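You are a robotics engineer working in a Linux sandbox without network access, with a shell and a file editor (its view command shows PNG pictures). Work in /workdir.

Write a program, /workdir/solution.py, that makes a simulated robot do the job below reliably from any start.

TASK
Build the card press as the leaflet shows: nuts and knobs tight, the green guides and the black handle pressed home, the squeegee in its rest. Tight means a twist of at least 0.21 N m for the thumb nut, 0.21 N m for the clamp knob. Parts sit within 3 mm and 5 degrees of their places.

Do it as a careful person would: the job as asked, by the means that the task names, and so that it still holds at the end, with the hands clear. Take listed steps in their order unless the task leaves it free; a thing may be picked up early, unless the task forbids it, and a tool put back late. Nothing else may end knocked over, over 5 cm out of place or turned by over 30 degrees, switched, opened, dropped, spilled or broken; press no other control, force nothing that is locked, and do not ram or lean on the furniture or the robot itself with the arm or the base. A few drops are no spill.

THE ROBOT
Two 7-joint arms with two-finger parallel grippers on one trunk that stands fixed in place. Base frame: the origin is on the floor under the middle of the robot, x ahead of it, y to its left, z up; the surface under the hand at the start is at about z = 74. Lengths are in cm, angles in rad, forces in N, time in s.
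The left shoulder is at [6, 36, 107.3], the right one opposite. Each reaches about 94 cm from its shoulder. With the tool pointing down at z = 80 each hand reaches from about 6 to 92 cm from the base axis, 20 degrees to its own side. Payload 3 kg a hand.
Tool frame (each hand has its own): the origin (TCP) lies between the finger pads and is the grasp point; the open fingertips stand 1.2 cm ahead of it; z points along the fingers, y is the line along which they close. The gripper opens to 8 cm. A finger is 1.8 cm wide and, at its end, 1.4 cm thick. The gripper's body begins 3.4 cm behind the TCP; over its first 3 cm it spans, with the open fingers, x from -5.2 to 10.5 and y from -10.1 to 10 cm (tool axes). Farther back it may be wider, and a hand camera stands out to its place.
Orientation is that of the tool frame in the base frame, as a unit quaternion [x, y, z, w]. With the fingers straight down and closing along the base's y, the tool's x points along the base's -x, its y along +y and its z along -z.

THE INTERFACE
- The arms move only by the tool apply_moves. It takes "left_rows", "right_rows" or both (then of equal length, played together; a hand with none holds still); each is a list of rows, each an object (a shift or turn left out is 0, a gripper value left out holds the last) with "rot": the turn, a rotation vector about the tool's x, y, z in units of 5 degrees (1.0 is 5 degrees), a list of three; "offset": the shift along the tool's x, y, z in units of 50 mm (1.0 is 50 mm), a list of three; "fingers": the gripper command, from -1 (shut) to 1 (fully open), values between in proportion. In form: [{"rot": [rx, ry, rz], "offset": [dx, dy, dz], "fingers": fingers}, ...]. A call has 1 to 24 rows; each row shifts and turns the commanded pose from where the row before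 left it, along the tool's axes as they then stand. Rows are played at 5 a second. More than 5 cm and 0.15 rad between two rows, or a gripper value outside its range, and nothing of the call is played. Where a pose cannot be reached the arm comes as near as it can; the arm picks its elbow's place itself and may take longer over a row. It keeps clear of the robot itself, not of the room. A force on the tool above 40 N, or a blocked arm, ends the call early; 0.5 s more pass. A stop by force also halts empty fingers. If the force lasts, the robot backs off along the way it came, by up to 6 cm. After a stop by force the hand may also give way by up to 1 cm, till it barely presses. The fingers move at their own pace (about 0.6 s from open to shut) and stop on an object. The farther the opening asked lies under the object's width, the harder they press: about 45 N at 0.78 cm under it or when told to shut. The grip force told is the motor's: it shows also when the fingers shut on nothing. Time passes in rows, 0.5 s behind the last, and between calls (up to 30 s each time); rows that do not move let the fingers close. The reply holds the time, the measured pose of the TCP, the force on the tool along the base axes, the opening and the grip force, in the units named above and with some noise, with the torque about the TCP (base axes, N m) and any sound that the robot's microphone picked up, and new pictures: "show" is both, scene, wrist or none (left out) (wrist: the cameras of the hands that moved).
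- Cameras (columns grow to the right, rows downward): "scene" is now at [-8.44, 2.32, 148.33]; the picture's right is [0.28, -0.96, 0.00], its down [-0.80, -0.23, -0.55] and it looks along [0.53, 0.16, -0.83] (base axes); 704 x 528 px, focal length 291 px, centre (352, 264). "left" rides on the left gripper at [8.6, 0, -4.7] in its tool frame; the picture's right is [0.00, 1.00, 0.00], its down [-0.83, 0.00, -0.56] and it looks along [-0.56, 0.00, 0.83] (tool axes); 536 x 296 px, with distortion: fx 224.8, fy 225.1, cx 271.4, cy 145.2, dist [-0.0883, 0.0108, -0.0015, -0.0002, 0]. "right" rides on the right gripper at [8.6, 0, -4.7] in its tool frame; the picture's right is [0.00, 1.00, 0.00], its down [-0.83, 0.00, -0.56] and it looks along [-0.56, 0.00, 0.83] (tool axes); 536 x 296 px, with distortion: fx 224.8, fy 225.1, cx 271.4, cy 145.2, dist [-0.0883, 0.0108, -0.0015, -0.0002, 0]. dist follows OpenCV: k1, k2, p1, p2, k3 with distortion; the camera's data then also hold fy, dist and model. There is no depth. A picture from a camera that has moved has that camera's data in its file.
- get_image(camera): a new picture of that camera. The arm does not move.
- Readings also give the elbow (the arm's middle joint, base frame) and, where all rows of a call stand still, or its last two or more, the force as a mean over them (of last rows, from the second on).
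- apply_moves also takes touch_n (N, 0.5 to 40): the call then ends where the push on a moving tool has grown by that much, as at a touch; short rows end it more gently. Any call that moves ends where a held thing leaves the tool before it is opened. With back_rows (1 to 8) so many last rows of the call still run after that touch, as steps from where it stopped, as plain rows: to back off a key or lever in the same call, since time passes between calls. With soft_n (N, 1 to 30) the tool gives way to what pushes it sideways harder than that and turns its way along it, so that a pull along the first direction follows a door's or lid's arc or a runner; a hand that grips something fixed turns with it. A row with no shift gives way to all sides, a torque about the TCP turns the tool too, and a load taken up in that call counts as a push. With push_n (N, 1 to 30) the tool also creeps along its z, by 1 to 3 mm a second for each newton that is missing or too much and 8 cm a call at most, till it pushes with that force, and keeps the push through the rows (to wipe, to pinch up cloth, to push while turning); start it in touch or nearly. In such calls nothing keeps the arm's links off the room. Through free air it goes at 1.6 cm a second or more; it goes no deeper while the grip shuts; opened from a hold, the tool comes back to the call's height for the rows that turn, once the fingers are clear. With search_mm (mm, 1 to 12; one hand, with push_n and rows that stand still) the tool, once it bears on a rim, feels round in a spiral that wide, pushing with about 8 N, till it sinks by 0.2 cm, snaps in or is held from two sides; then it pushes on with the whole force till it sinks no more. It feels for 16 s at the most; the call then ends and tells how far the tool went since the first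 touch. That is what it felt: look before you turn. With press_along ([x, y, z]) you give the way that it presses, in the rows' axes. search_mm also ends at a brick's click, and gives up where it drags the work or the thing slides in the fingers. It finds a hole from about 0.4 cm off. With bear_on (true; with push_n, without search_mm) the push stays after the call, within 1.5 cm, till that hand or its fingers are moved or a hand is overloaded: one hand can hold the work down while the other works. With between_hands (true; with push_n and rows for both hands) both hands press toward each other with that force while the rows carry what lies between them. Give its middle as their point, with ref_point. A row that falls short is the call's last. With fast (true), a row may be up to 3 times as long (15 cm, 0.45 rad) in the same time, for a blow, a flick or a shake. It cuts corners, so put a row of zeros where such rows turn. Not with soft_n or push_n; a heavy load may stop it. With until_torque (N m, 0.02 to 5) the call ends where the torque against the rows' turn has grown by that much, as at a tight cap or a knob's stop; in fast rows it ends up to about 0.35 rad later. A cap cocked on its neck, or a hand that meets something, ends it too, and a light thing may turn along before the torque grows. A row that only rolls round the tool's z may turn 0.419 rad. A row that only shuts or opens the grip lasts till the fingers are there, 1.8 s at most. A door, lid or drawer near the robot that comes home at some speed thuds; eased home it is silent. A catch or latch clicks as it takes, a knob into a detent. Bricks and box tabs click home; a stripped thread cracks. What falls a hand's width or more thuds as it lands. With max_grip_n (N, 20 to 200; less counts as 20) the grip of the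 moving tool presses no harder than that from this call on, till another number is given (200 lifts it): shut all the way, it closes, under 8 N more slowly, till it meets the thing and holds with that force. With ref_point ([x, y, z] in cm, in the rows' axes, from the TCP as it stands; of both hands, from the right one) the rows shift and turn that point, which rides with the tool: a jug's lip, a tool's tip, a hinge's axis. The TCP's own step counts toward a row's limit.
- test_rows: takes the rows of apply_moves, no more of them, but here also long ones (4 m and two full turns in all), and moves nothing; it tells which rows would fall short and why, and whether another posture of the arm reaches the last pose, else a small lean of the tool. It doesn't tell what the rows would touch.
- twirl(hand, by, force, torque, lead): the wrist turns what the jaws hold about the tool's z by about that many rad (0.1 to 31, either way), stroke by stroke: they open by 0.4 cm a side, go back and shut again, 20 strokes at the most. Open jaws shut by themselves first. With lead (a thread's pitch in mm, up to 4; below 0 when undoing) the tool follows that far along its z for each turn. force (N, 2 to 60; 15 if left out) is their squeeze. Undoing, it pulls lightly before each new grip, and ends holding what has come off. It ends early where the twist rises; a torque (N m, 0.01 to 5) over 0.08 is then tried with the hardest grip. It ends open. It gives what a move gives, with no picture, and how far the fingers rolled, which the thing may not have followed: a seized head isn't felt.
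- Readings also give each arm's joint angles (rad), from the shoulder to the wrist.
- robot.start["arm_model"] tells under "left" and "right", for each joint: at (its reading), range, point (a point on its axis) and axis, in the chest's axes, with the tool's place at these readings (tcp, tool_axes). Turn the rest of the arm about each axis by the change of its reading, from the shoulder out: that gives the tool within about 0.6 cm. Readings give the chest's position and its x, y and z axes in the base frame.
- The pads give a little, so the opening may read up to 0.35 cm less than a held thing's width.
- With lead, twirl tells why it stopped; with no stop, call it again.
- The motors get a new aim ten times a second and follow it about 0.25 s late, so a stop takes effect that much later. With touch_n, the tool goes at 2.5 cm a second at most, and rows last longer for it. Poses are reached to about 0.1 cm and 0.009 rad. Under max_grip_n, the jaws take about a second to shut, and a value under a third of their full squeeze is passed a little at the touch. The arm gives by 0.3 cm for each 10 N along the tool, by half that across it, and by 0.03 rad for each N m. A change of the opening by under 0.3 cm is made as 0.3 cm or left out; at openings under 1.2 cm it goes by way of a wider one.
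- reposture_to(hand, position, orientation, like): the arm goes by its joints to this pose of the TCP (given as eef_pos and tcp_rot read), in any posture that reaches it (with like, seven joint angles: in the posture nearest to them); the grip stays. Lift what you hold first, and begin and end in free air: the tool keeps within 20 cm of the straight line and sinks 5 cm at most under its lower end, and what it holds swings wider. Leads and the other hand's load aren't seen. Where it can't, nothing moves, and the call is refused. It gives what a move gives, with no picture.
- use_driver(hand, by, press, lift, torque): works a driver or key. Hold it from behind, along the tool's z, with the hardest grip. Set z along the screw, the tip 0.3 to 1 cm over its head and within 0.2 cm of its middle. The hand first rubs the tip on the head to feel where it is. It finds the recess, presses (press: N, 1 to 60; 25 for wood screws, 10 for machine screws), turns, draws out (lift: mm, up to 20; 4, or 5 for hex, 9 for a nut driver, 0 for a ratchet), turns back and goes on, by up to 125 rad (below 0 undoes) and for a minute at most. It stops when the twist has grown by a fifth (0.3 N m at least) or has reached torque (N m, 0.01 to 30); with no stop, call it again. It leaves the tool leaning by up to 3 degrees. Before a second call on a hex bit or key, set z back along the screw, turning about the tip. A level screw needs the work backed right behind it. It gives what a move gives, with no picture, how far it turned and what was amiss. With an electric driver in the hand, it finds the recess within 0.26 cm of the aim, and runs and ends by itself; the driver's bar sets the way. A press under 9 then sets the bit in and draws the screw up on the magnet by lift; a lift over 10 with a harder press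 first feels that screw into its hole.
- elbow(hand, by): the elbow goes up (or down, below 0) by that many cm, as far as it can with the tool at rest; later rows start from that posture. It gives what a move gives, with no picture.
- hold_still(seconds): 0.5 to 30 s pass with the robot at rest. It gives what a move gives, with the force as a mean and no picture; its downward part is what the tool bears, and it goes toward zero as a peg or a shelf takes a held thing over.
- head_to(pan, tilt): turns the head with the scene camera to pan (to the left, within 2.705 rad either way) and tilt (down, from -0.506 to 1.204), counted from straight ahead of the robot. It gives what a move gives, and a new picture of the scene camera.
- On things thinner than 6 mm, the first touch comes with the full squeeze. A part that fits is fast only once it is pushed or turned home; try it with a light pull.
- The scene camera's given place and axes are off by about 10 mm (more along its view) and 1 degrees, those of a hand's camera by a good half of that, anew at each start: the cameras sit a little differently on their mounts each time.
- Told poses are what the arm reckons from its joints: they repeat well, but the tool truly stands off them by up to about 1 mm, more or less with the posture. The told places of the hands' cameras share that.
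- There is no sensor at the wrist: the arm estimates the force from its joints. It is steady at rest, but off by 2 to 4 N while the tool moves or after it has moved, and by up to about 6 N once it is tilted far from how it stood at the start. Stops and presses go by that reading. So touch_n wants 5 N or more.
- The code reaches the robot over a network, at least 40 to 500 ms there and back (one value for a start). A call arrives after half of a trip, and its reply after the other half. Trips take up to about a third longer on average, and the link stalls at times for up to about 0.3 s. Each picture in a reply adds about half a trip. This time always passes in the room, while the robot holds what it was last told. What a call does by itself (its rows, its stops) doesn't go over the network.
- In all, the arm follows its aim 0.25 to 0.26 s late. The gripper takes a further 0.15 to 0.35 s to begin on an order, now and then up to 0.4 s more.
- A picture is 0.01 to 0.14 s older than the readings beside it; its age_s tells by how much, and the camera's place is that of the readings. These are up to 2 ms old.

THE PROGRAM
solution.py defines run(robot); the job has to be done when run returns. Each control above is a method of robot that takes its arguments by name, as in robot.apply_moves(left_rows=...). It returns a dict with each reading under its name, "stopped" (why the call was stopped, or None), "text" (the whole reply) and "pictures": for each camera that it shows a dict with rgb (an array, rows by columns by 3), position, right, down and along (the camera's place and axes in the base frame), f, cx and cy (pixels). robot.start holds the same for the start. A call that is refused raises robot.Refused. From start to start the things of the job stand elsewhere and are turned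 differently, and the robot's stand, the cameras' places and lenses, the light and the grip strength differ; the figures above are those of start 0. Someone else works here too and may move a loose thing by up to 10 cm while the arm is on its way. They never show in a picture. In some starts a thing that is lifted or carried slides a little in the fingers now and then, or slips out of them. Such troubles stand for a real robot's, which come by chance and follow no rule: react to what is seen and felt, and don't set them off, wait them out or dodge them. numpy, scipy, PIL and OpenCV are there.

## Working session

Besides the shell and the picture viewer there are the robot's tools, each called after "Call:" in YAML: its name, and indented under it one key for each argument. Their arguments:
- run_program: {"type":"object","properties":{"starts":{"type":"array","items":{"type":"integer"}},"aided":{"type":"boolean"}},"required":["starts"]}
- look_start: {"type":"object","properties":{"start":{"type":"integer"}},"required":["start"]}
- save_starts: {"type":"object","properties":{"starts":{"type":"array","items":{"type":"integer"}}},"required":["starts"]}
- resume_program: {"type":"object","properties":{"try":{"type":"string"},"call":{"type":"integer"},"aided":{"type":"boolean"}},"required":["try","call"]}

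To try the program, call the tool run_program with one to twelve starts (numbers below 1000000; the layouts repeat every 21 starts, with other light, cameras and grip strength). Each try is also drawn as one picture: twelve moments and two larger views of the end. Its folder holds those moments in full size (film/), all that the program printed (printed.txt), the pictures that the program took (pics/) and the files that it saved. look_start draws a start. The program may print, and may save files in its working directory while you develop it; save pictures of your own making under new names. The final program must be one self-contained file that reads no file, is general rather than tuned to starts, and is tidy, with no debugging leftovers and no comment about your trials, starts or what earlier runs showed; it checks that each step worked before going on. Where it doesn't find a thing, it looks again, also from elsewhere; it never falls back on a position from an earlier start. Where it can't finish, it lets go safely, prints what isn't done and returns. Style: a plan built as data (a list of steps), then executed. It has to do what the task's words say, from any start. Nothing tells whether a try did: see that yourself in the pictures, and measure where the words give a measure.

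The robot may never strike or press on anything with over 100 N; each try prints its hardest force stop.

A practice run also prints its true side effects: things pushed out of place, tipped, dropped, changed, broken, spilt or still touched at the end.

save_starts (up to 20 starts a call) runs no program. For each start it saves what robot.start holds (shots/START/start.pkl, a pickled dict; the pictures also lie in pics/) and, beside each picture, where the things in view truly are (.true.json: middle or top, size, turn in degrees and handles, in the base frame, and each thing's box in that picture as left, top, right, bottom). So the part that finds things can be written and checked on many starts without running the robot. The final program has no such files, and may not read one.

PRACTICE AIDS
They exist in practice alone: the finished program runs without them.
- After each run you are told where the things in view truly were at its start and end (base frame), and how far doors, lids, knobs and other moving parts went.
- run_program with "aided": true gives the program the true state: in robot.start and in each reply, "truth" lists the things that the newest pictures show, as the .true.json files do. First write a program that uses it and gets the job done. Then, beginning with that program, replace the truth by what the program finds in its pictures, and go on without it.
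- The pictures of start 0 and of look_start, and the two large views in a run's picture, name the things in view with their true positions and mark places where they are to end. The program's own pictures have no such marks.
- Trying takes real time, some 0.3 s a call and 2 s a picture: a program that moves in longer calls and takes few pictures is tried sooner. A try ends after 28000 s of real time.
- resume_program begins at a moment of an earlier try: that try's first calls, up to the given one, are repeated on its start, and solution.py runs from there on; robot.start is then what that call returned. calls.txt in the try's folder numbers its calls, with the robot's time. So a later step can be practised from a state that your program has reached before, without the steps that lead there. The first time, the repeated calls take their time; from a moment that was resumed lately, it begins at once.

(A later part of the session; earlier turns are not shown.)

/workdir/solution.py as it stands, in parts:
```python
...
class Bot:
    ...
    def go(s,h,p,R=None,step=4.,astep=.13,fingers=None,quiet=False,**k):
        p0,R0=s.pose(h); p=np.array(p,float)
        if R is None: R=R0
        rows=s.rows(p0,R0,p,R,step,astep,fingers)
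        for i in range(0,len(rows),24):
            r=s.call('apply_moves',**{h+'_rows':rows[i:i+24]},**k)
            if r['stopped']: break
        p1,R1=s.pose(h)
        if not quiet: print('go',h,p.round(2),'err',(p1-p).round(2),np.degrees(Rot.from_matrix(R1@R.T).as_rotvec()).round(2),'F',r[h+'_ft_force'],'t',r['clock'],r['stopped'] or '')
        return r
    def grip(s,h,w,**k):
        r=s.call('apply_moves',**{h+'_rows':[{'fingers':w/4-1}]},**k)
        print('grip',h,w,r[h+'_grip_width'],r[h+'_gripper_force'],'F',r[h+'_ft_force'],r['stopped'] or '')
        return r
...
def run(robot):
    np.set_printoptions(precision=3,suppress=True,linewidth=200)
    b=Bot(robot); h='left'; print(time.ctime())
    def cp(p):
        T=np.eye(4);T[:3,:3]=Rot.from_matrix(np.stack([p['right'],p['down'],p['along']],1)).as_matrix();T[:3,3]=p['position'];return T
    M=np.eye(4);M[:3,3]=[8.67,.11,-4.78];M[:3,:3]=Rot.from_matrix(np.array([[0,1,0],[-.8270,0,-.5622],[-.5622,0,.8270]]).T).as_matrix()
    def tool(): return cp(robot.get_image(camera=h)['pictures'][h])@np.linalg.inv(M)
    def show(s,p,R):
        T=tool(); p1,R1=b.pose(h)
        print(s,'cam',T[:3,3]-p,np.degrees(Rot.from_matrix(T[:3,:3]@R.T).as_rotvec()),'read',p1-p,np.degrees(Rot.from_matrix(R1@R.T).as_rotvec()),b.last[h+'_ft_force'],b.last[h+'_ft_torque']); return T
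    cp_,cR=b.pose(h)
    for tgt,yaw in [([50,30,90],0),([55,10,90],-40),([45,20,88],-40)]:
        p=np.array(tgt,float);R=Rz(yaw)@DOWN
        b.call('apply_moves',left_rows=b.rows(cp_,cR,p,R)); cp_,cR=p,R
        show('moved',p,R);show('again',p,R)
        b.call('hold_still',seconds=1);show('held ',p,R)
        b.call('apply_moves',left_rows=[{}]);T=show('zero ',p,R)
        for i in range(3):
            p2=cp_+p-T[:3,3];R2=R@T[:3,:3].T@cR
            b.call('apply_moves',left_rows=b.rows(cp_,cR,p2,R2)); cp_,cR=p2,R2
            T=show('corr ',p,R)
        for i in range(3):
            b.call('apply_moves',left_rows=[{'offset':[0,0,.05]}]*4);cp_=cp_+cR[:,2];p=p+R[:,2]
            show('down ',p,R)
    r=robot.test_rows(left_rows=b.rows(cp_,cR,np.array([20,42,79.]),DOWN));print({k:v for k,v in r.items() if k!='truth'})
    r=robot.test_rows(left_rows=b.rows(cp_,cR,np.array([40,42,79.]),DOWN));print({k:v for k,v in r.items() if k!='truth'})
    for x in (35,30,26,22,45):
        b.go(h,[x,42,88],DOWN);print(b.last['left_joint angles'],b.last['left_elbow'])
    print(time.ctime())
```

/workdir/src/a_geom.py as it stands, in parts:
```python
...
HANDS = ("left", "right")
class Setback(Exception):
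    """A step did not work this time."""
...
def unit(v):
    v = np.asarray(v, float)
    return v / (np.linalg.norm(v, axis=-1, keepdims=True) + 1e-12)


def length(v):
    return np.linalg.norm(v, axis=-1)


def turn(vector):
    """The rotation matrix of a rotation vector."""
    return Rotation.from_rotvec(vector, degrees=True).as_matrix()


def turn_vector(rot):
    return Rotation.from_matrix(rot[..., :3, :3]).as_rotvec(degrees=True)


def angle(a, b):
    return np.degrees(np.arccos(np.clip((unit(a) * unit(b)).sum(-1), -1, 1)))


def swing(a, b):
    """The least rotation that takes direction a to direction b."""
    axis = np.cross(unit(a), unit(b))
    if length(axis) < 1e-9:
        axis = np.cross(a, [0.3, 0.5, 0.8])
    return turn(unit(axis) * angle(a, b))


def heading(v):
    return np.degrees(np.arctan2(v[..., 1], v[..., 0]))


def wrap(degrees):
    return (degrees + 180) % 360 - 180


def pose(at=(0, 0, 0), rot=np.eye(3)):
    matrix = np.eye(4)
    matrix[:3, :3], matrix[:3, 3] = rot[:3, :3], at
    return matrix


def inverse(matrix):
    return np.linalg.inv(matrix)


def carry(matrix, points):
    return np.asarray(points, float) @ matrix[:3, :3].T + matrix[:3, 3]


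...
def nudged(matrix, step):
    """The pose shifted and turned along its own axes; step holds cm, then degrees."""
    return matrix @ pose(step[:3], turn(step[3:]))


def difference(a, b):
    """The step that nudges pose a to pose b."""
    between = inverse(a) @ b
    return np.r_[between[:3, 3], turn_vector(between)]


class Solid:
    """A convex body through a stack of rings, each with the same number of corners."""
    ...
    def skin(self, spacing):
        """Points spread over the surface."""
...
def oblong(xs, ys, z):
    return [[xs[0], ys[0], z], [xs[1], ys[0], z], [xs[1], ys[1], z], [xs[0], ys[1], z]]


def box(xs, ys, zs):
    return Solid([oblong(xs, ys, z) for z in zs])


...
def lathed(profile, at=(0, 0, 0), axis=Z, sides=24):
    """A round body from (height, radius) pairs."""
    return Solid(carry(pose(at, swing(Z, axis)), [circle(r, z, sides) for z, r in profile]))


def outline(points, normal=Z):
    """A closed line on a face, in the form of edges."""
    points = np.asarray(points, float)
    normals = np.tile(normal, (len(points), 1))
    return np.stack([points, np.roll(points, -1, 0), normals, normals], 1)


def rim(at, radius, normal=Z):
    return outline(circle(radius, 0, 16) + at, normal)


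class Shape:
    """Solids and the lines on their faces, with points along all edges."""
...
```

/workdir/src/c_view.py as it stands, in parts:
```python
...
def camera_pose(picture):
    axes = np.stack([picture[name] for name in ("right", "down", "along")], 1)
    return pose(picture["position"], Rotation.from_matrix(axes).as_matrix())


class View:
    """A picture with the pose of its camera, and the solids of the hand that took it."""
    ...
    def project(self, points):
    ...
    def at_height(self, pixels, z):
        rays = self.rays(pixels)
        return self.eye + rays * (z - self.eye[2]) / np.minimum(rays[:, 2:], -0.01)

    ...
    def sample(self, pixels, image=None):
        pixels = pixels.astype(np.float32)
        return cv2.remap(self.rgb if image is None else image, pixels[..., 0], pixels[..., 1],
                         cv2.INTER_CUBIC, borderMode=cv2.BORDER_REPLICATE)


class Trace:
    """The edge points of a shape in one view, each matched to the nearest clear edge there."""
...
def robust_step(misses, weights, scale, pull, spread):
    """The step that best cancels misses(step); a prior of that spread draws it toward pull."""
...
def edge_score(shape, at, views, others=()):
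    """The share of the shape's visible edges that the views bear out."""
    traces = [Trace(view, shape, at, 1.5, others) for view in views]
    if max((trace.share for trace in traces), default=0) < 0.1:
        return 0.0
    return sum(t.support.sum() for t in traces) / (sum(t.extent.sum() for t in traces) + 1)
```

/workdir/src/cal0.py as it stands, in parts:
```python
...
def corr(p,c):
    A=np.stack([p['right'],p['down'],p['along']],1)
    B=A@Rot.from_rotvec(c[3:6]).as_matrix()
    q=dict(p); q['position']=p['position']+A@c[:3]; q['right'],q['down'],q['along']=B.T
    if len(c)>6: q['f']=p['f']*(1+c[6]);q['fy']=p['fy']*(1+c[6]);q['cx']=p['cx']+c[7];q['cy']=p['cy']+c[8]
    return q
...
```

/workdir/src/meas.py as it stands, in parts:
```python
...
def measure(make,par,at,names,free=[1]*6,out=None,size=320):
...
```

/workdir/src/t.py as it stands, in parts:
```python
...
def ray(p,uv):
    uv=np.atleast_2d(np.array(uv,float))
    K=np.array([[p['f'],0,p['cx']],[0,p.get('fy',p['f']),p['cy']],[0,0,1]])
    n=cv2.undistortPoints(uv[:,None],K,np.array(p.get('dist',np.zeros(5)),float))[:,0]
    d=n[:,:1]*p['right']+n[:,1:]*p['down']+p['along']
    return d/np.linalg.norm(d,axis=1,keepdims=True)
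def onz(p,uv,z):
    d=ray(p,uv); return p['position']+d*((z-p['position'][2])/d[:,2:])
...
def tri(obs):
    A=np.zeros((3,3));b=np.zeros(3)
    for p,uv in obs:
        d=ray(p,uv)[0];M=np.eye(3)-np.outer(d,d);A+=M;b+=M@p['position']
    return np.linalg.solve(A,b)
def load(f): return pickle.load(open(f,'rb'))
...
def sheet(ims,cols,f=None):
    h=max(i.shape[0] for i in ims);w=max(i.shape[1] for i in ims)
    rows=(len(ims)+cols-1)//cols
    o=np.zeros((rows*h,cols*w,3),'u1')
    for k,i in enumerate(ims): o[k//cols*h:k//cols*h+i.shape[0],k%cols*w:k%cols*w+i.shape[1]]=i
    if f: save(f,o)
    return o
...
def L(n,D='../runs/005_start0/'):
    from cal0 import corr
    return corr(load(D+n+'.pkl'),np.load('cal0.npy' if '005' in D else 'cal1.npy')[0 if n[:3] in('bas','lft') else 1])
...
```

```bash
cd /workdir/src; cat > meas3.py <<'EOF'
from meas import *
o=[]
B=lambda *a:[f'base{i:02d}' for i in a]
Lf=lambda *a:[f'lft{i:02d}' for i in a]
P=lambda *a:[f'part{i:02d}' for i in a]
def base(l,w,h,r0,r1,rw,rh,i0,i1,iw,c0,c1,cw):
    s=[box((-l,l),(-w,w),(-h,0)),box((r0,r1),(-rw,rw),(0,rh))]
    return Shape(s,[rim([x,k*y,0],.44) for x,y in((-5.5,9.8),(-9.7,5.5)) for k in(-1,1)]+[outline(oblong((i0,i1),(-iw,iw),rh))])
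measure(base,dict(l=14.5,w=13.5,h=1.8,r0=-13.4,r1=-11.6,rw=5.6,rh=1.2,i0=-12.9,i1=-12.1,iw=5.15,c0=0,c1=0,cw=0),pose([48.5,23,76.88]),B(10,11,5,9,0,1,2,3,4,6,7,8),out=o,size=480)
def nut(r,h,hr,hub): return Shape([lathed([(hub,r),(h,r)]),lathed([(0,.8),(hub,.8)])],[rim([0,0,h],hr)])
measure(nut,dict(r=1.4,h=1.5,hr=.4,hub=.5),pose([50.8,3.7,74.88]),P(0,1,2,4),[1,1,0,0,0,0],out=o)
def knob(r,h,hr,hub,br): return Shape([lathed([(hub,r),(h,r)],sides=7),lathed([(0,br),(hub,br)])],[rim([0,0,h],hr),rim([0,0,0],hr,-Z)])
measure(knob,dict(r=1.4,h=1.8,hr=.33,hub=.55,br=.75),pose([48.6,-8.7,74.88],turn(Z*-49)),P(6,7,8),[1,1,0,0,0,1])
measure(knob,dict(r=1.4,h=1.8,hr=.33,hub=.55,br=.75),pose([49.1,-34.9,75.8],turn(Z*-172)@turn(X*180)),[View(L(n,'../runs/006_start1/')) for n in P(0,1,2)],out=o)
def rack(w,l,h,s): return Shape([box((-w,w),(-l,l),(0,h))],[rim([0,k*s,h],.45) for k in(-1.5,-.5,.5,1.5)])
measure(rack,dict(w=1.4,l=10.6,h=1.4,s=6),pose([36,-6,74.88]),P(24,25,26,21)+B(2),[1,1,0,0,0,0])
def leaf(w,h): return Shape([box((0,.2),(-w,w),(0,h))])
from t import tri,onz
from cal0 import corr
lf=lambda n:corr(load(f'../runs/004_start0/leaf{n}.pkl'),np.load('cal0.npy')[0])
px=lambda u,v:[535-150-u/4,295-50-v/4]
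print(onz(lf('20'),px(118,632),74.2),onz(lf('23'),px(1688-960,1443-800),74.2),tri([(lf('00'),px(668,232)),(lf('01'),px(1168-960,232))]),tri([(lf('20'),px(685,597)),(lf('21'),px(1135-960,597))]))
print(onz(lf('00'),px(172,98),104),onz(lf('00'),px(172,98),103.5), lf('00')['position'],__import__('t').ray(lf('00'),px(172,98)))
sheet(o[:4]+o[6:],4,'../v/a.png')
EOF
python3 meas3.py
```

```text
base {'l': 14.475, 'w': 13.482, 'h': 1.731, 'r0': -13.41, 'r1': -11.683, 'rw': 5.569, 'rh': 1.293, 'i0': -12.958, 'i1': -12.11, 'iw': 5.126, 'c0': 0.001, 'c1': 0.001, 'cw': 0.001} [48.486 23.018 76.897] [0.011 0.061 0.031] tilt 0.1 score 0.77
nut {'r': 1.379, 'h': 1.514, 'hr': 0.409, 'hub': 0.518} [50.819  3.737 74.88 ] [ 0. -0.  0.] tilt 0.0 score 0.75
knob {'r': 1.411, 'h': 1.831, 'hr': 0.311, 'hub': 0.65, 'br': 0.751} [48.604 -8.665 74.88 ] [  0.      0.    -49.517] tilt 0.0 score 0.81
knob {'r': 1.392, 'h': 1.793, 'hr': 0.318, 'hub': 0.615, 'br': 0.702} [ 49.079 -34.992  75.758] [  12.198 -179.447   -0.396] tilt 179.7 score 0.76
rack {'w': 1.401, 'l': 10.303, 'h': 1.413, 's': 5.793} [36.009 -5.978 74.88 ] [ 0. -0. -0.] tilt 0.0 score 0.77
[[71.077 41.817 74.2  ]] [[71.102 -0.475 74.2  ]] [84.189 30.631 97.78 ] [71.099 30.682 75.116]
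[[ 51.28   30.733 104.   ]] [[ 56.173  32.284 103.5  ]] [ 64.977  35.073 102.6  ] [[ 0.949  0.301 -0.097]]
```

```bash
cd /workdir/src; cat > b_model.py <<'EOF'


# ---------------------------------------------------------------- the kit
# The base's frame lies in the middle of its top, with x toward the hinge.

MAT_TOP, TABLE_TOP = -2.02, -2.9
SIDES = (-1, 1)
GUIDE_HOLES = np.array([[-5.5, 9.8, 0], [-9.7, 5.5, 0], [-9.7, -5.5, 0], [-5.5, -9.8, 0]])


def pin(at, radius, top):
    return lathed([(0, radius), (top - at[2] - 0.14, radius), (top - at[2], radius - 0.1)], at)


BASE = Shape([box((-14.5, 14.5), (-13.5, 13.5), (-1.8, 0)),
              box((-13.4, -11.6), (-5.6, 5.6), (0, 1.3))]
             + [pin([x, 10.5 * side, 0], 0.39, top)
                for x, top in ((8.4, 3.15), (12.6, 4.4)) for side in SIDES],
             [rim(hole, 0.44) for hole in GUIDE_HOLES]
             + [outline(oblong((-12.93, -12.07), (-5.13, 5.13), 1.3))], spacing=0.6)
TABLE = box((-19.5, 70), (-85, 85), (TABLE_TOP - 3, TABLE_TOP))
MAT = box((-16.5, 16.5), (-43, 43), (TABLE_TOP, MAT_TOP))
RACK = box((-13.9, -11.1), (-39.8, -18.2), (MAT_TOP, MAT_TOP + 1.45))
HOLDER = box((-14.4, -12.6), (23.4, 34.6), (MAT_TOP, MAT_TOP + 1.3))
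LEAFLET = Solid([[[0, y, 0], [15.2, y, 26.2], [15.2, y, 0]] for y in (-21.2, 21.2)])

BLOCK = Shape([box((-3.2, 3.2), (-1.2, 1.2), (-0.97, -0.1)),
               box((-3.2, -0.55), (-1.2, 1.2), (-0.1, 0.97)),
               box((0.55, 3.2), (-1.2, 1.2), (-0.1, 0.97))],
              [rim([2.1 * end, 0, 0.97 * face], 0.45, Z * face) for end in SIDES for face in SIDES])
COVER = Shape([box((-3.2, 3.2), (-1.2, 1.2), (-0.44, 0.44))],
              [rim([2.1 * end, 0, 0.44 * face], 0.45, Z * face) for end in SIDES for face in SIDES])
BAR = Shape([box((-8, 8), (-2, 2), (-0.44, 0.44))],
            [rim([5.5 * end, 0, 0.44 * face], 0.36, Z * face) for end in SIDES for face in SIDES])
NUT = Shape([lathed([(-0.5, 1.38), (0.5, 1.38)]), lathed([(-1, 0.8), (-0.5, 0.8)])],
            [rim(0.5 * Z, 0.41), rim(-Z, 0.41, -Z)])
KNOB = Shape([lathed([(-0.6, 1.4), (0.6, 1.4)], sides=7), lathed([(-1.2, 0.7), (-0.6, 0.7)])],
             [rim(0.6 * Z, 0.31), rim(-1.2 * Z, 0.31, -Z)])
GUIDE = Shape([lathed([(-0.2, 1.29), (0.2, 1.29)]), lathed([(0.2, 0.69), (1.4, 0.69), (2, 0.48)]),
               lathed([(-1.3, 0.29), (-1.15, 0.38), (-0.2, 0.38)])], spacing=0.2)
HANDLE = Shape([lathed([(-0.6, 1.08), (-0.45, 1.2), (0.45, 1.2), (0.6, 1.08)]),
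                lathed([(-2, 0.86), (-0.6, 0.86)])], spacing=0.2)
BEAM = Shape([box((-2, 2), (-9.1, 9.1), (-0.8, 1)), box((-4.2, -2), (-9.1, 9.1), (-1, -0.6))]
             + [lathed([(0, 0.45), (2.55, 0.45)], [1.3, 9.1 * side, 0.5], Y * side) for side in SIDES]
             + [pin([-1.3, 5.5 * side, 1], 0.3, 3.4) for side in SIDES], spacing=0.4)
SCREEN = Shape([box((-8, 8), (7, 9), (-0.8, 0.8)), box((-8, 8), (-9, -7), (-0.8, 0.8)),
                box((6, 8), (-7, 7), (-0.8, 0.8)), box((-8, -6), (-7, 7), (-0.8, 0.8)),
                box((-6.1, 6.1), (-7.1, 7.1), (-0.8, -0.75)), pin([-7, 0, 0.8], 0.39, 1.95)],
               spacing=0.45)
SQUEEGEE = Shape([Solid([oblong((-w, w), (-4.95, 4.95), z) for z, w in ((-2, 0.76), (1.95, 0.76))]),
                  box((-0.3, 0.3), (-4.95, 4.95), (-3.5, -2))], spacing=0.35)


# ---------------------------------------------------------------- the hand, in the tool's frame

PAD = 0.3 * Z
DOWN = np.diag([-1.0, 1.0, -1.0])
PALM = [Solid([oblong((-2, 2), (-10.2, 10.2), -3.4), oblong((-3.1, 3.1), (-10.4, 10.4), -11)]),
        box((-5.3, -2), (-2.1, 2.1), (-8.2, -4.2)),
        Solid([[[7.2, y, -5.9], [9.1, y, -4.5], [11.3, y, -7], [9.5, y, -8.4]] for y in (-1.7, 1.7)]),
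        Solid([[[2, y, -8.5], [8, y, -6.5], [8, y, -8], [2, y, -10.2]] for y in (-0.6, 0.6)]),
        box((-3.8, 3.8), (-10, 10), (-15.5, -11)),
        lathed([(-30, 4.7), (-11, 4.7)], sides=12)]


def finger_solids(width, grow=0.0):
    solids = []
    for side in SIDES:
        def ring(x, inner, outer, z):
            ys = (side * (width / 2 + inner - grow), side * (width / 2 + outer + grow))
            return oblong((-x - grow, x + grow), ys, z)
        solids += [Solid([ring(0.9, 0, 1.4, 1.2 + grow), ring(0.9, 0, 1.5, -0.6 - grow)]),
                   Solid([ring(0.9, 0.9, 1.5, -0.6), ring(1, 1.5, 2.6, -2.3)]),
                   Solid([ring(1.05, 0.8, 2.6, -2.2 + grow), ring(1.05, 0.8, 2.7, -3.4)])]
    return solids


PALM_POINTS = np.vstack([solid.skin(spacing) for solid, spacing in zip(PALM, (1.5, 1, 1, 2, 3, 3))])
FINGER_POINTS = np.vstack([solid.skin(0.55) for solid in finger_solids(0.002)])


def finger_points(width):
    """Points on both fingers, for one opening or for an array of them."""
    return FINGER_POINTS + np.multiply.outer(np.asarray(width) / 2, np.sign(FINGER_POINTS) * Y)


def tool_turn(yaw, pitch=0.0):
    """The tool pointing down, leaned about its closing line and then turned about the vertical."""
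    return turn(Z * yaw) @ turn(Y * pitch) @ DOWN
EOF
cat > e_arm.py <<'EOF'


# ---------------------------------------------------------------- room for the hands

class HeightMap:
    """How high things stand over each spot of the table."""

    CELL, LOW, CELLS = 0.15, np.array([5.0, -90.0]), (800, 1400)

    def __init__(self, solids, under=None):
        self.tops = np.zeros(self.CELLS, np.float32) if under is None else under.tops.copy()
        self.widened = {0: self.tops}
        for solid in solids:
            low, high = self.cells(solid.corners.min(0)), self.cells(solid.corners.max(0)) + 1
            window = np.s_[low[0]:high[0], low[1]:high[1]]
            spots = np.moveaxis(np.mgrid[window], 0, -1) * self.CELL + self.LOW
            rise = np.where(abs(solid.normals[:, 2]) < 1e-6, 1e-6, solid.normals[:, 2])
            levels = (solid.offsets - spots @ solid.normals[:, :2].T) / rise
            top, bottom = levels[..., rise > 0].min(-1), levels[..., rise < 0].max(-1)
            self.tops[window] = np.maximum(self.tops[window], np.where(top >= bottom, top, 0))

    def cells(self, points):
        cells = np.rint((points[..., :2] - self.LOW) / self.CELL).astype(np.int32)
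        return np.clip(cells, 0, np.array(self.CELLS, np.int32) - 1)

    def height(self, points, within=0):
        """The highest top within that distance of each point."""
        if within not in self.widened:
            size = 2 * round(within / self.CELL) + 1
            form = cv2.MORPH_ELLIPSE if within < 2 else cv2.MORPH_RECT
            self.widened[within] = cv2.dilate(self.tops, cv2.getStructuringElement(form, (size, size)))
        cells = self.cells(points)
        return self.widened[within][cells[..., 0], cells[..., 1]]

    def headroom(self, poses, points, within):
        """For each pose, the least height of its points over everything within that distance."""
        placed = points @ np.swapaxes(poses[:, :3, :3], 1, 2) + poses[:, None, :3, 3]
        return (placed[..., 2] - self.height(placed, within)).min(1)


# ---------------------------------------------------------------- the arms

def glide(start, end, twist=None):
    """Poses along the straight way; with a twist, the tool rolls by that much as its axis swings."""
    shares = np.linspace(0, 1, 25)[:, None]
    if twist is None:
        rots = start[:3, :3] @ turn(shares * difference(start, end)[3:])
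    else:
        lean = turn_vector(swing(start[:3, 2], end[:3, 2]))
        rots = turn(shares * lean) @ start[:3, :3] @ turn(shares * twist * Z)
    spots = start[:3, 3] + shares * (end[:3, 3] - start[:3, 3])
    return np.array([pose(spot, rot) for spot, rot in zip(spots, rots)])


def paced(way, speed):
    """One pose a row along the way, setting off and arriving gently. speed is in cm a second."""
    steps = np.array([difference(a, b) for a, b in zip(way, way[1:])])
    rows = np.r_[0, np.cumsum(np.maximum(length(steps[:, :3]) * 5 / speed, length(steps[:, 3:]) / 8) + 1e-6)]
    for count in itertools.count(1):
        strides = np.minimum(1, np.minimum(np.arange(count) + 1, count - np.arange(count)) * 8 / speed)
        if strides.sum() >= rows[-1]:
            break
    marks = np.interp(np.cumsum(strides) * rows[-1] / strides.sum(), rows, np.arange(len(way)))
    legs = np.minimum(marks.astype(int), len(steps) - 1)
    return [nudged(way[leg], steps[leg] * (mark - leg)) for leg, mark in zip(legs, marks)]


@dataclass
class Postures:
    """For each of some tool poses: the strain of the best posture (infinite out of reach), its
    wrist and elbow, and the bearing of the wrist about the tool's axis."""
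    strain: np.ndarray
    wrist: np.ndarray
    elbow: np.ndarray
    bearing: np.ndarray


class Arm:
    """One arm: what it was told, what it reads, what it holds, and its camera."""

    UPPER, FORE, TOOL, CRANK = 32.66, 39.28, 20.7, 8.8
    UPPER_KINK, FORE_KINK = np.radians([14.63, 12.13])

    def __init__(self, robot, hand):
        self.robot, self.hand = robot, hand
        self.side = 1 if hand == "left" else -1
        model = robot.start["arm_model"][hand]
        self.shoulder = np.add(model["point"][0], robot.start["chest position"])
        self.limits = np.degrees(model["range"])
        self.rest_joints = list(model["at"])
        self.correction = np.eye(4)
        self.mounts = []
        self.load = self.grip = None
        self.read(robot.start)
        self.aim = self.pose

    def read(self, reply):
        def reading(name):
            return np.array(reply[f"{self.hand}_{name}"], float)
        self.pose = pose(reading("eef_pos"), Rotation.from_quat(reading("tcp_rot")).as_matrix())
        self.force, self.torque = reading("ft_force"), reading("ft_torque")
        self.width, self.squeeze = float(reading("grip_width")), float(reading("gripper_force"))
        self.joints, self.elbow = np.degrees(reading("joint angles")), reading("elbow")
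        self.stopped, self.text = reply["stopped"], reply["text"]
        picture = reply.get("pictures", {}).get(self.hand)
        if picture:
            self.mounts.append(inverse(self.pose) @ camera_pose(picture))
            mean = np.mean(self.mounts, 0)
            self.mount = pose(mean[:3, 3], Rotation.from_matrix(mean[:3, :3]).as_matrix())
            self.pose = camera_pose(picture) @ inverse(self.mount)
            fingers = [solid.moved(self.pose) for solid in finger_solids(self.width, 0.15)]
            self.view = View(picture, self.correction, fingers)
            self.view.tool = self.pose
            dbg_view(self, picture, reply)

    def call(self, control, **arguments):
        """Run a control that steers the tool by itself, and go on from where it ends."""
        self.read(getattr(self.robot, control)(hand=self.hand, **arguments))
        dbg_call(self, control, arguments)
        self.aim = self.pose

    def play(self, poses, width=None, **options):
        """Move through these poses, one a row. Tells whether the tool got to the last of them."""
        for first in range(0, len(poses), 24):
            rows = []
            for target in poses[first:first + 24]:
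                step = difference(self.aim, target) / 5
                rows.append({"offset": step[:3].round(6).tolist(), "rot": step[3:].round(6).tolist()})
                self.aim = target
            if width is not None:
                rows[0]["fingers"] = float(np.clip(width / 4 - 1, -1, 1))
            self.read(self.robot.apply_moves(**{f"{self.hand}_rows": rows}, **options))
            dbg_call(self, len(rows), dict(options, width=width))
            miss = difference(self.aim, self.pose)
            astray = length(miss[:3]) > 0.5 or length(miss[3:]) > 2
            if self.stopped or astray or "push_n" in options or "soft_n" in options:
                self.aim = self.pose
            if self.stopped or astray:
                return False
        return True

    def move(self, target, speed=10, **options):
        return self.play(paced(glide(self.aim, target), speed), **options)

    def open_to(self, width, **options):
        self.play([self.aim], width, **options)

    def look(self):
        self.play([self.aim], show="wrist")
        return self.view

    def postures(self, tools):
        """Solve the arm for each tool pose, trying every bearing of the wrist about the tool's axis."""
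        tools = np.asarray(tools, np.float32)
        low, high = self.limits[6]
        last_joint = np.linspace(low + 10, high - 10, 45, dtype=np.float32)
        bearing = np.radians(180 + self.side * last_joint)
        x, y, z, spot = (tools[:, None, :3, k] for k in range(4))
        crank = np.cos(bearing)[:, None] * x + np.sin(bearing)[:, None] * y
        wrist = spot - self.TOOL * z - self.CRANK * crank
        span = length(wrist - self.shoulder)
        out = (wrist - self.shoulder) / span[..., None]
        aside = unit(np.cross(Z, out))
        up = np.cross(out, aside)

        def corner(a, b, opposite):
            return np.arccos(np.clip((a * a + b * b - opposite ** 2) / (2 * a * b), -1, 1))

        def dot(a, b):
            return np.einsum("...k,...k", a, b)
        fold = np.degrees(np.pi - corner(self.UPPER, self.FORE, span) + self.UPPER_KINK + self.FORE_KINK)
        droop, lift = corner(self.FORE, span, self.UPPER) + self.FORE_KINK, corner(self.UPPER, span, self.FORE)
        hinge = np.cross(crank, z)
        wanted = dot(out, hinge) / np.tan(droop) / (np.hypot(dot(up, hinge), dot(aside, hinge)) + 1e-9)
        swivel = np.arctan2(dot(aside, hinge), dot(up, hinge)) - np.arccos(np.clip(wanted, -1, 1))
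        to_elbow = np.cos(swivel)[..., None] * up + np.sin(swivel)[..., None] * aside
        forearm = np.cos(droop)[..., None] * out - np.sin(droop)[..., None] * to_elbow
        bend = np.degrees(np.arctan2(dot(forearm, crank), dot(forearm, z)))
        roll = np.degrees(np.arccos(np.clip(dot(np.cross(to_elbow, out), hinge), -1, 1)))
        swivel = abs(wrap(np.degrees(swivel)))
        strain = ((swivel / 30) ** 2 + (np.maximum(0, fold - 160) / 12) ** 2
                  + (np.maximum(0, span - 67) / 4) ** 2 + (np.maximum(0, roll - 70) / 40) ** 2
                  + (np.maximum(0, 25 - bend) / 20) ** 2
                  + (np.maximum(0, abs(last_joint - (low + high) / 2) - 125) / 30) ** 2)
        strain[(abs(wanted) > 1) | (swivel > 35) | (fold > self.limits[3, 1] - 1.5) | (span > 71.2)
               | (roll > 125) | (bend < 5) | (bend > 165)] = np.inf
        elbow = self.shoulder + self.UPPER * (np.cos(lift)[..., None] * out + np.sin(lift)[..., None] * to_elbow)
        best = strain.argmin(1)
        chosen = np.arange(len(tools)), best
        return Postures(strain[chosen], wrist[chosen], elbow[chosen], np.degrees(bearing[best]))

    def strain(self, tools, heights):
        """The strain of each tool pose; infinite also where the wrist or forearm has no room."""
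        found = self.postures(tools)
        for share in (0, 0.3):
            spots = found.wrist + share * (found.elbow - found.wrist)
            for within, above in ((4.5, 9), (8, 5)):
                found.strain[spots[:, 2] < heights.height(spots, within) + above] = np.inf
        return found.strain

    def twist_to(self, target):
        """The roll on the way to the target that keeps the last joint within its range."""
        swung = swing(self.aim[:3, 2], target[:3, 2]) @ self.aim[:3, :3]
        twist = turn_vector(swung.T @ target[:3, :3])[2]
        expected = 180 + self.side * self.joints[6] - self.postures([target]).bearing[0]
        return expected + wrap(twist - expected)

    def route(self, target, heights, width):
        """A free way to the target: up, across with all the turning, and down."""
        twist = self.twist_to(target)
        points = [PALM_POINTS, finger_points(self.width), finger_points(width)]
        if self.load:
            points.append(carry(self.grip, self.load.kind.skin))
        points, best = np.vstack(points), (np.inf, None)
        arch = np.sin(np.linspace(0, np.pi, 25))[:, None]
        for bow in ([0, 0, 0], [8, 0, 0], [-8, 0, 0], [16, 0, 0], [-16, 0, 0], [0, 0, 12]):
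            way = glide(self.aim, target, twist)
            way[:, :3, 3] += arch * bow
            lack = 1.2 - heights.headroom(way, points, 1.5)
            rise = np.maximum(0, np.minimum(np.maximum.accumulate(lack), np.maximum.accumulate(lack[::-1])[::-1]))
            way[:, 2, 3] += ndimage.uniform_filter1d(ndimage.maximum_filter1d(rise, 9, mode="nearest"), 7, mode="nearest")
            cost = rise.max() + length(np.array(bow)) / 4 + np.minimum(self.strain(way, heights), 60).sum() / 4
            if cost < best[0]:
                best = cost, [self.aim, *way, target]
            if cost < 6:
                break
        return best[1]

    def travel(self, target, heights, width=None):
        """Go to the target over everything on the table; a width is set on the way."""
        for _ in range(2):
            way = self.route(target, heights, self.width if width is None else width)
            if self.play(paced(way, 16 if self.load else 23), width):
                if self.postures([target]).elbow[0, 2] - self.elbow[2] > 2:
                    self.raise_elbow()
                return
            if self.stopped and "reach" not in self.stopped:
                break
            self.raise_elbow()
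        raise Setback(f"the {self.hand} hand did not get there: {self.stopped}")

    def raise_elbow(self):
        try:
            self.call("elbow", by=20)
        except self.robot.Refused:
            pass

    def settle(self, target):
        """Come exactly to a pose close by. The arm ignores very small steps, so it takes a run-up."""
        off = pose(target[:3, 3] + [0.25, 0.25, 0.4], turn([1.4, 1.4, 1.4]) @ target[:3, :3])
        return self.play(paced(glide(self.aim, off), 10) + [target])
EOF
cat > dev_pre.py <<'EOF'


import pickle as _pk, time as _tm, os as _os
np.set_printoptions(precision=2, suppress=True, linewidth=220)
_D = dict(n=0, calls=0, t0=_tm.time(), clock=0, log=None, truth={})
def dbg(*a):
    if _D['log'] is None: _D['log'] = open('log.txt', 'w', buffering=1) if __name__ != '__main__' and not _os.environ.get('OFFLINE') else __import__('sys').stdout
    print('[%d %.0f %.0f]' % (_D['calls'], _D['clock'], _tm.time() - _D['t0']), *[round(float(x), 2) if isinstance(x, (float, np.floating)) else x for x in a], file=_D['log'])
def dbg_view(arm, picture, reply):
    if _os.environ.get('OFFLINE'): return
    _os.makedirs('views', exist_ok=True)
    arm.view.n = _D['n']
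    p = dict(picture); p['png'] = cv2.imencode('.png', p.pop('rgb'))[1]
    _pk.dump(dict(picture=p, hand=arm.hand, tool=arm.pose, width=arm.width, correction=arm.correction, truth=reply.get('truth'), mount=arm.mount), open('views/%03d.pkl' % _D['n'], 'wb'))
    _D['n'] += 1
def dbg_call(arm, what, options):
    _D['calls'] += 1
    lines = arm.text.split('\n')
    for l in lines:
        if l.startswith('clock'): _D['clock'] = float(l.split(':')[1])
    extra = [l for l in lines if not l.startswith(('clock', 'left_', 'right_', 'chest', 'head', 'left joints', 'right joints'))]
    dbg('   ', arm.hand[0], what, {k: round(float(v), 2) if isinstance(v, float) else v for k, v in options.items() if v is not None and k != 'show'} or '', 'v%d' % (_D['n'] - 1) if 'show' in options else '', arm.pose[:3, 3], 'e', arm.pose[:3, 3] - arm.aim[:3, 3], turn_vector(arm.pose @ inverse(arm.aim)).round(1), 'F', arm.force.round(0), 'T', arm.torque, 'w', arm.width, round(arm.squeeze), *extra)
def dbg_save(name, data):
    if not _os.environ.get('OFFLINE'): _pk.dump(data, open(name + '.pkl', 'wb'))
def P(at):
    return '%s tilt %.1f/%.0f yaw %.1f' % (at[:3, 3], angle(at[:3, 2], Z), heading(at[:3, 2]), heading(at[:3, 0]))
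EOF
cat > f_world.py <<'EOF'


# ---------------------------------------------------------------- the workplace

def overhead(view, xs, ys, z, image=None):
    """The view laid out on a level plane: rows along x, columns along y."""
    points = np.stack([*np.meshgrid(xs, ys, indexing="ij"), np.full((len(xs), len(ys)), z)], -1)
    return view.sample(view.project(points), image)


def rough_base(view, table):
    """The white base on its dark mat, as the scene camera sees it; None if it is not there."""
    xs, ys, z = np.arange(15, 105, 0.5), np.arange(-60, 90, 0.5), table - TABLE_TOP
    light = np.log(overhead(view, xs, ys, z).min(-1).clip(5))
    grid = np.stack(np.meshgrid(np.arange(-34, 35), np.arange(-40, 41), [0], indexing="ij"), -1)[:, :, 0] / 2
    best = 0.55, None
    for yaw in range(-30, 31, 3):
        pattern = (abs(grid @ turn(Z * yaw))[..., :2] < [14.5, 13.5]).all(-1).astype(np.float32)
        _, match, _, (column, row) = cv2.minMaxLoc(cv2.matchTemplate(light, pattern, cv2.TM_CCOEFF_NORMED))
        if match > best[0]:
            best = match, pose([xs[row + 34], ys[column + 40], z], turn(Z * yaw))
    dbg('rough base', best[0], best[1] is not None and P(best[1]))
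    return best[1]


def guide_hole_pixels(view, base):
    """Pairs of a guide hole of the base and its place in the view."""
    grey = view.rgb.mean(2)
    ground = cv2.morphologyEx(grey, cv2.MORPH_CLOSE, np.ones((23, 23), np.uint8))
    _, _, stats, spots = cv2.connectedComponentsWithStats((grey < 0.72 * ground).astype(np.uint8))
    places = view.at_height(spots, base[2, 3])
    expected = np.pi * (0.44 * view.focal[0] / ((places - view.eye) @ view.pose[:3, 2])) ** 2
    round_ = (abs(np.log(stats[:, 4] / expected)) < 0.9) & (stats[:, 4] > 0.55 * stats[:, 2] * stats[:, 3])
    spots, places = spots[round_], places[round_]
    offsets = places[:, None] - carry(base, GUIDE_HOLES)
    best = []
    for shift in offsets[length(offsets) < 4.5]:
        misses = length(offsets - shift)
        pairs = [(hole, spots[column.argmin()]) for hole, column in zip(GUIDE_HOLES, misses.T) if column.min() < 1.5]
        best = max(best, pairs, key=len)
    return best if len(best) >= 3 else []


class World:
    """What is known of the workplace, and the two arms that work in it."""

    def __init__(self, robot):
        self.robot = robot
        self.arms = [Arm(robot, hand) for hand in HANDS]
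        self.parts = []

    def other(self, arm):
        return self.arms[arm is self.arms[0]]

    def set_fixtures(self, base, leaflet):
        self.base, self.leaflet = base, leaflet
        self.table = base[2, 3] + TABLE_TOP
        self.fixtures = [solid.moved(base) for solid in (TABLE, MAT, RACK, HOLDER, *BASE.solids)]
        self.fixtures.append(LEAFLET.moved(leaflet))
        self.ground = HeightMap(self.fixtures)

    def part_solids(self, without=None):
        return [solid for part in self.parts if part is not without and part.pose is not None
                for solid in part.solids()]

    def solids(self, without=None):
        return self.fixtures[2:] + self.part_solids(without)

    def heights(self, without=None):
        return HeightMap(self.part_solids(without), self.ground)

    def park(self, arm):
        """Take the arm out to its own side."""
        spot = [arm.shoulder[0] + 34, arm.shoulder[1] + arm.side * 30 + 8, self.table + 30]
        if length(arm.aim[:3, 3] - spot) > 2:
            arm.travel(pose(spot, tool_turn(0)), self.heights())

    def go(self, arm, target, width=None):
        """Send one hand to a pose, after the other has made room."""
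        other = self.other(arm)
        nearest = min(arm.side * target[1, 3], arm.side * arm.aim[1, 3])
        if nearest - arm.side * other.aim[1, 3] < 45:
            self.park(other)
        arm.travel(target, self.heights(), width)

    def viewpoint(self, arm, spot, distance, yaw, pitch):
        """The cost and the tool pose of the view of a spot that comes nearest to the one asked."""
        camera = arm.mount @ arm.correction
        options = np.array(list(itertools.product(range(-180, 180, 15), (-30, -20, -10, 0, 10, 20, 30), (0, 4, 9, 16))))
        rots = turn(np.outer(yaw + options[:, 0], Z)) @ turn(np.outer(options[:, 1], Y)) @ DOWN
        tools = np.array([pose(spot - rot @ carry(camera, Z * (distance + more)), rot)
                          for rot, more in zip(rots, options[:, 2])])
        heights = self.heights()
        cost = abs(options[:, 0]) / 30 + abs(options[:, 1] - pitch) / 15 + options[:, 2] / 3
        cost += arm.strain(tools, heights)
        cost[heights.headroom(tools, np.vstack([PALM_POINTS, finger_points(8)]), 1.5) < 1.2] = np.inf
        return cost.min(), tools[cost.argmin()]

    def look_at(self, arm, spot, distance, yaw, pitch):
        cost, tool = self.viewpoint(arm, spot, distance, yaw, pitch)
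        if cost == np.inf:
            raise Setback(f"the {arm.hand} camera cannot see that place")
        self.go(arm, tool, None if arm.load else 8)
        return arm.look()

    def find_base(self):
        """Place the base roughly with the scene camera, turning the head if need be."""
        table = 74.0
        base = rough_base(View(self.robot.start["pictures"]["scene"]), table)
        for pan in (0.2, 0.6, -0.3):
            if base is None:
                for arm in self.arms:
                    arm.move(pose(arm.shoulder + [36, 20 * arm.side, 5], DOWN), 20)
                base = rough_base(View(self.robot.head_to(pan=pan, tilt=0.9)["pictures"]["scene"]), table)
        if base is None:
            raise Setback("the base of the press is not to be seen")
        self.set_fixtures(base, base @ pose([15, 0, TABLE_TOP]))

    def calibrate(self):
        """Look at the base from several sides; solve for its pose and for how each camera sits."""
        shots = []
        for number, arm in enumerate(self.arms):
            for yaw, pitch, distance, x in ((0, 0, 27, -3), (-40, 10, 21, -6), (0, 30, 22, -5), (40, -20, 20, -7),
                                            (80, 30, 20, -6), (130, 0, 21, -6)):
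                view = self.look_at(arm, carry(self.base, [x, 0, 0]), distance, -arm.side * yaw, pitch)
                shots.append((number, view, guide_hole_pixels(view, self.base)))
        dbg_save('cal', (self.base, [v.n for _, v, _ in shots]))
        self.solve_cameras(shots)
        return [view for _, view, _ in shots]

    def solve_cameras(self, shots):
        if min(sum(bool(holes) for k, _, holes in shots if k == number) for number in (0, 1)) < 3:
            raise Setback("the holes of the base are not to be seen")
        state = [arm.correction for arm in self.arms] + [self.base]

        def apply(step):
            moved = [nudged(matrix, part) for matrix, part in zip(state, step.reshape(3, 6))]
            for number, view, _ in shots:
                view.pose = view.told @ moved[number]
            return moved

        def hole_misses(step):
            base = apply(step)[2]
            return np.concatenate([view.project(carry(base, hole)) - pixel
                                   for _, view, holes in shots for hole, pixel in holes])

        def edge_misses(step):
            base = apply(step)[2]
            return np.concatenate([trace.misses(base) for trace in traces])
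        spread = np.r_[np.full(15, 2.0), 1e-4, 1e-4, 3]
        for scale in (20, 5, 1.5, 1):
            state = apply(robust_step(hole_misses, 1.0, scale, np.zeros(18), spread))
        for reach in (3, 2, 1.5):
            traces = [Trace(view, BASE, state[2], reach) for _, view, _ in shots]
            weights = np.concatenate([t.weights * (1 + 3 * BASE.marked[t.index]) for t in traces])
            state = apply(robust_step(edge_misses, weights, 0.5 * reach, np.zeros(18), spread))
        dbg('calibrated', P(state[2]), [len(h) for _, _, h in shots], [round(float(edge_score(BASE, state[2], [v])), 2) for _, v, _ in shots], difference(np.eye(4), state[0]), difference(np.eye(4), state[1]))
        if edge_score(BASE, state[2], [view for _, view, _ in shots]) < 0.45:
            raise Setback("the pictures of the base do not agree")
        for arm, correction in zip(self.arms, state):
            arm.correction = correction
        self.set_fixtures(state[2], state[2] @ inverse(self.base) @ self.leaflet)
EOF
cat > x_data.py <<'EOF'

def run(robot):
    w = World(robot); w.find_base(); w.calibrate()
    dbg_save('base', (w.base, [a.correction for a in w.arms]))
    L, R = w.arms
    for arm, spots in ((R, [(-8, -10), (12, -12), (12, -28), (12, -44), (-8, -44), (-8, -27)]), (L, [(-8, 38), (12, 36), (14, 14), (-8, 18)])):
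        for x, y in spots:
            w.look_at(arm, carry(w.base, [x, y, -2]), 32, 0, 20)
    if START == 0:
      for at, yaw in (([50, 30, 92], -30), ([45, 10, 90], -70), ([55, 20, 90], 12)):
        t = pose(at, tool_turn(yaw)); w.go(L, t); L.look(); dbg('before', difference(t, L.pose))
        for k in range(2):
            L.settle(t); L.look(); dbg('after', difference(t, L.pose))
    print('real', _tm.time() - _D['t0'], _tm.ctime())
START = 0
EOF
cat > build.sh <<'EOF'
#!/bin/bash
# usage: build.sh [extra files]: a development build with logging
cd /workdir/src; cat a_geom.py dev_pre.py [b-k]_*.py "$@" > ../solution.py; python3 -m py_compile ../solution.py
EOF
chmod +x build.sh; ./build.sh x_data.py; cd ..; OFFLINE=1 python3 -c "
from solution import *
import pickle,time
print(len(PALM_POINTS),len(FINGER_POINTS))
for s in range(21):
    st=pickle.load(open(f'shots/{s}/start.pkl','rb'))
    rough_base(View(st['pictures']['scene']),74)
class R: start=st
w=World(R); w.find_base()
for a in w.arms:
    t=time.time();p=a.postures([a.pose]);print(p,a.elbow,180+a.side*a.joints[6]); c,T=w.viewpoint(a,w.base[:3,3],20,-a.side*130,0);print(c,P(T),a.twist_to(T),time.time()-t); print(len(paced(a.route(T,w.heights(),8),23)),time.time()-t)
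"
```

```text
826 470
[0 0 0] rough base 0.83 [47.  23.  76.9] tilt 0.0/0 yaw 0.0
[0 0 0] rough base 0.74 [49.  14.  76.9] tilt 0.0/0 yaw -3.0
[0 0 0] rough base 0.77 [45.5 13.  76.9] tilt 0.0/0 yaw 3.0
[0 0 0] rough base 0.78 [47.5 11.5 76.9] tilt 0.0/0 yaw -3.0
[0 0 0] rough base 0.78 [61.5 22.5 76.9] tilt 0.0/0 yaw 0.0
[0 0 0] rough base 0.76 [47.  24.  76.9] tilt 0.0/0 yaw -3.0
[0 0 0] rough base 0.77 [46.  19.  76.9] tilt 0.0/0 yaw 0.0
[0 0 0] rough base 0.77 [51.  24.5 76.9] tilt 0.0/0 yaw 3.0
[0 0 0] rough base 0.72 [66.5 24.5 76.9] tilt 0.0/0 yaw -3.0
[0 0 0] rough base 0.76 [47.5 23.5 76.9] tilt 0.0/0 yaw -3.0
[0 0 0] rough base 0.79 [42.5 24.  76.9] tilt 0.0/0 yaw 3.0
[0 0 0] rough base 0.77 [49.5 22.5 76.9] tilt 0.0/0 yaw 0.0
[0 0 0] rough base 0.77 [48.  13.5 76.9] tilt 0.0/0 yaw 0.0
[0 0 0] rough base 0.78 [51.5 27.  76.9] tilt 0.0/0 yaw 0.0
[0 0 0] rough base 0.78 [45.  27.5 76.9] tilt 0.0/0 yaw 3.0
[0 0 1] rough base 0.78 [54.  25.  76.9] tilt 0.0/0 yaw -3.0
[0 0 1] rough base 0.77 [61.  13.5 76.9] tilt 0.0/0 yaw -3.0
[0 0 1] rough base 0.78 [58.5 17.5 76.9] tilt 0.0/0 yaw 0.0
[0 0 1] rough base 0.8 [61.  15.5 76.9] tilt 0.0/0 yaw 0.0
[0 0 1] rough base 0.75 [52.5 27.  76.9] tilt 0.0/0 yaw 0.0
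[0 0 1] rough base 0.75 [60.  21.5 76.9] tilt 0.0/0 yaw -3.0
[0 0 1] rough base 0.75 [60.  21.5 76.9] tilt 0.0/0 yaw -3.0
Postures(strain=array([0.]), wrist=array([[ 51.22,  27.86, 130.63]], dtype=float32), elbow=array([[ 13.54,  35.05, 139.06]]), bearing=array([191.], dtype=float32)) [ 13.5   34.6  139.09] 190.19864875332865
0.004998789339190953 [61.62 23.55 88.64] tilt 180.0/0 yaw 50.0 129.99999999994762 0.08540558815002441
19 0.1219475269317627
Postures(strain=array([0.01]), wrist=array([[ 40.7 , -22.56, 128.97]], dtype=float32), elbow=array([[  4.97, -34.66, 139.91]]), bearing=array([162.], dtype=float32)) [  5.01 -34.82 139.9 ] 161.77994211483983
0.5010408861753299 [61.77 19.32 88.66] tilt 180.0/0 yaw -50.0 -129.99999999994756 0.08073616027832031
19 0.11863851547241211
```

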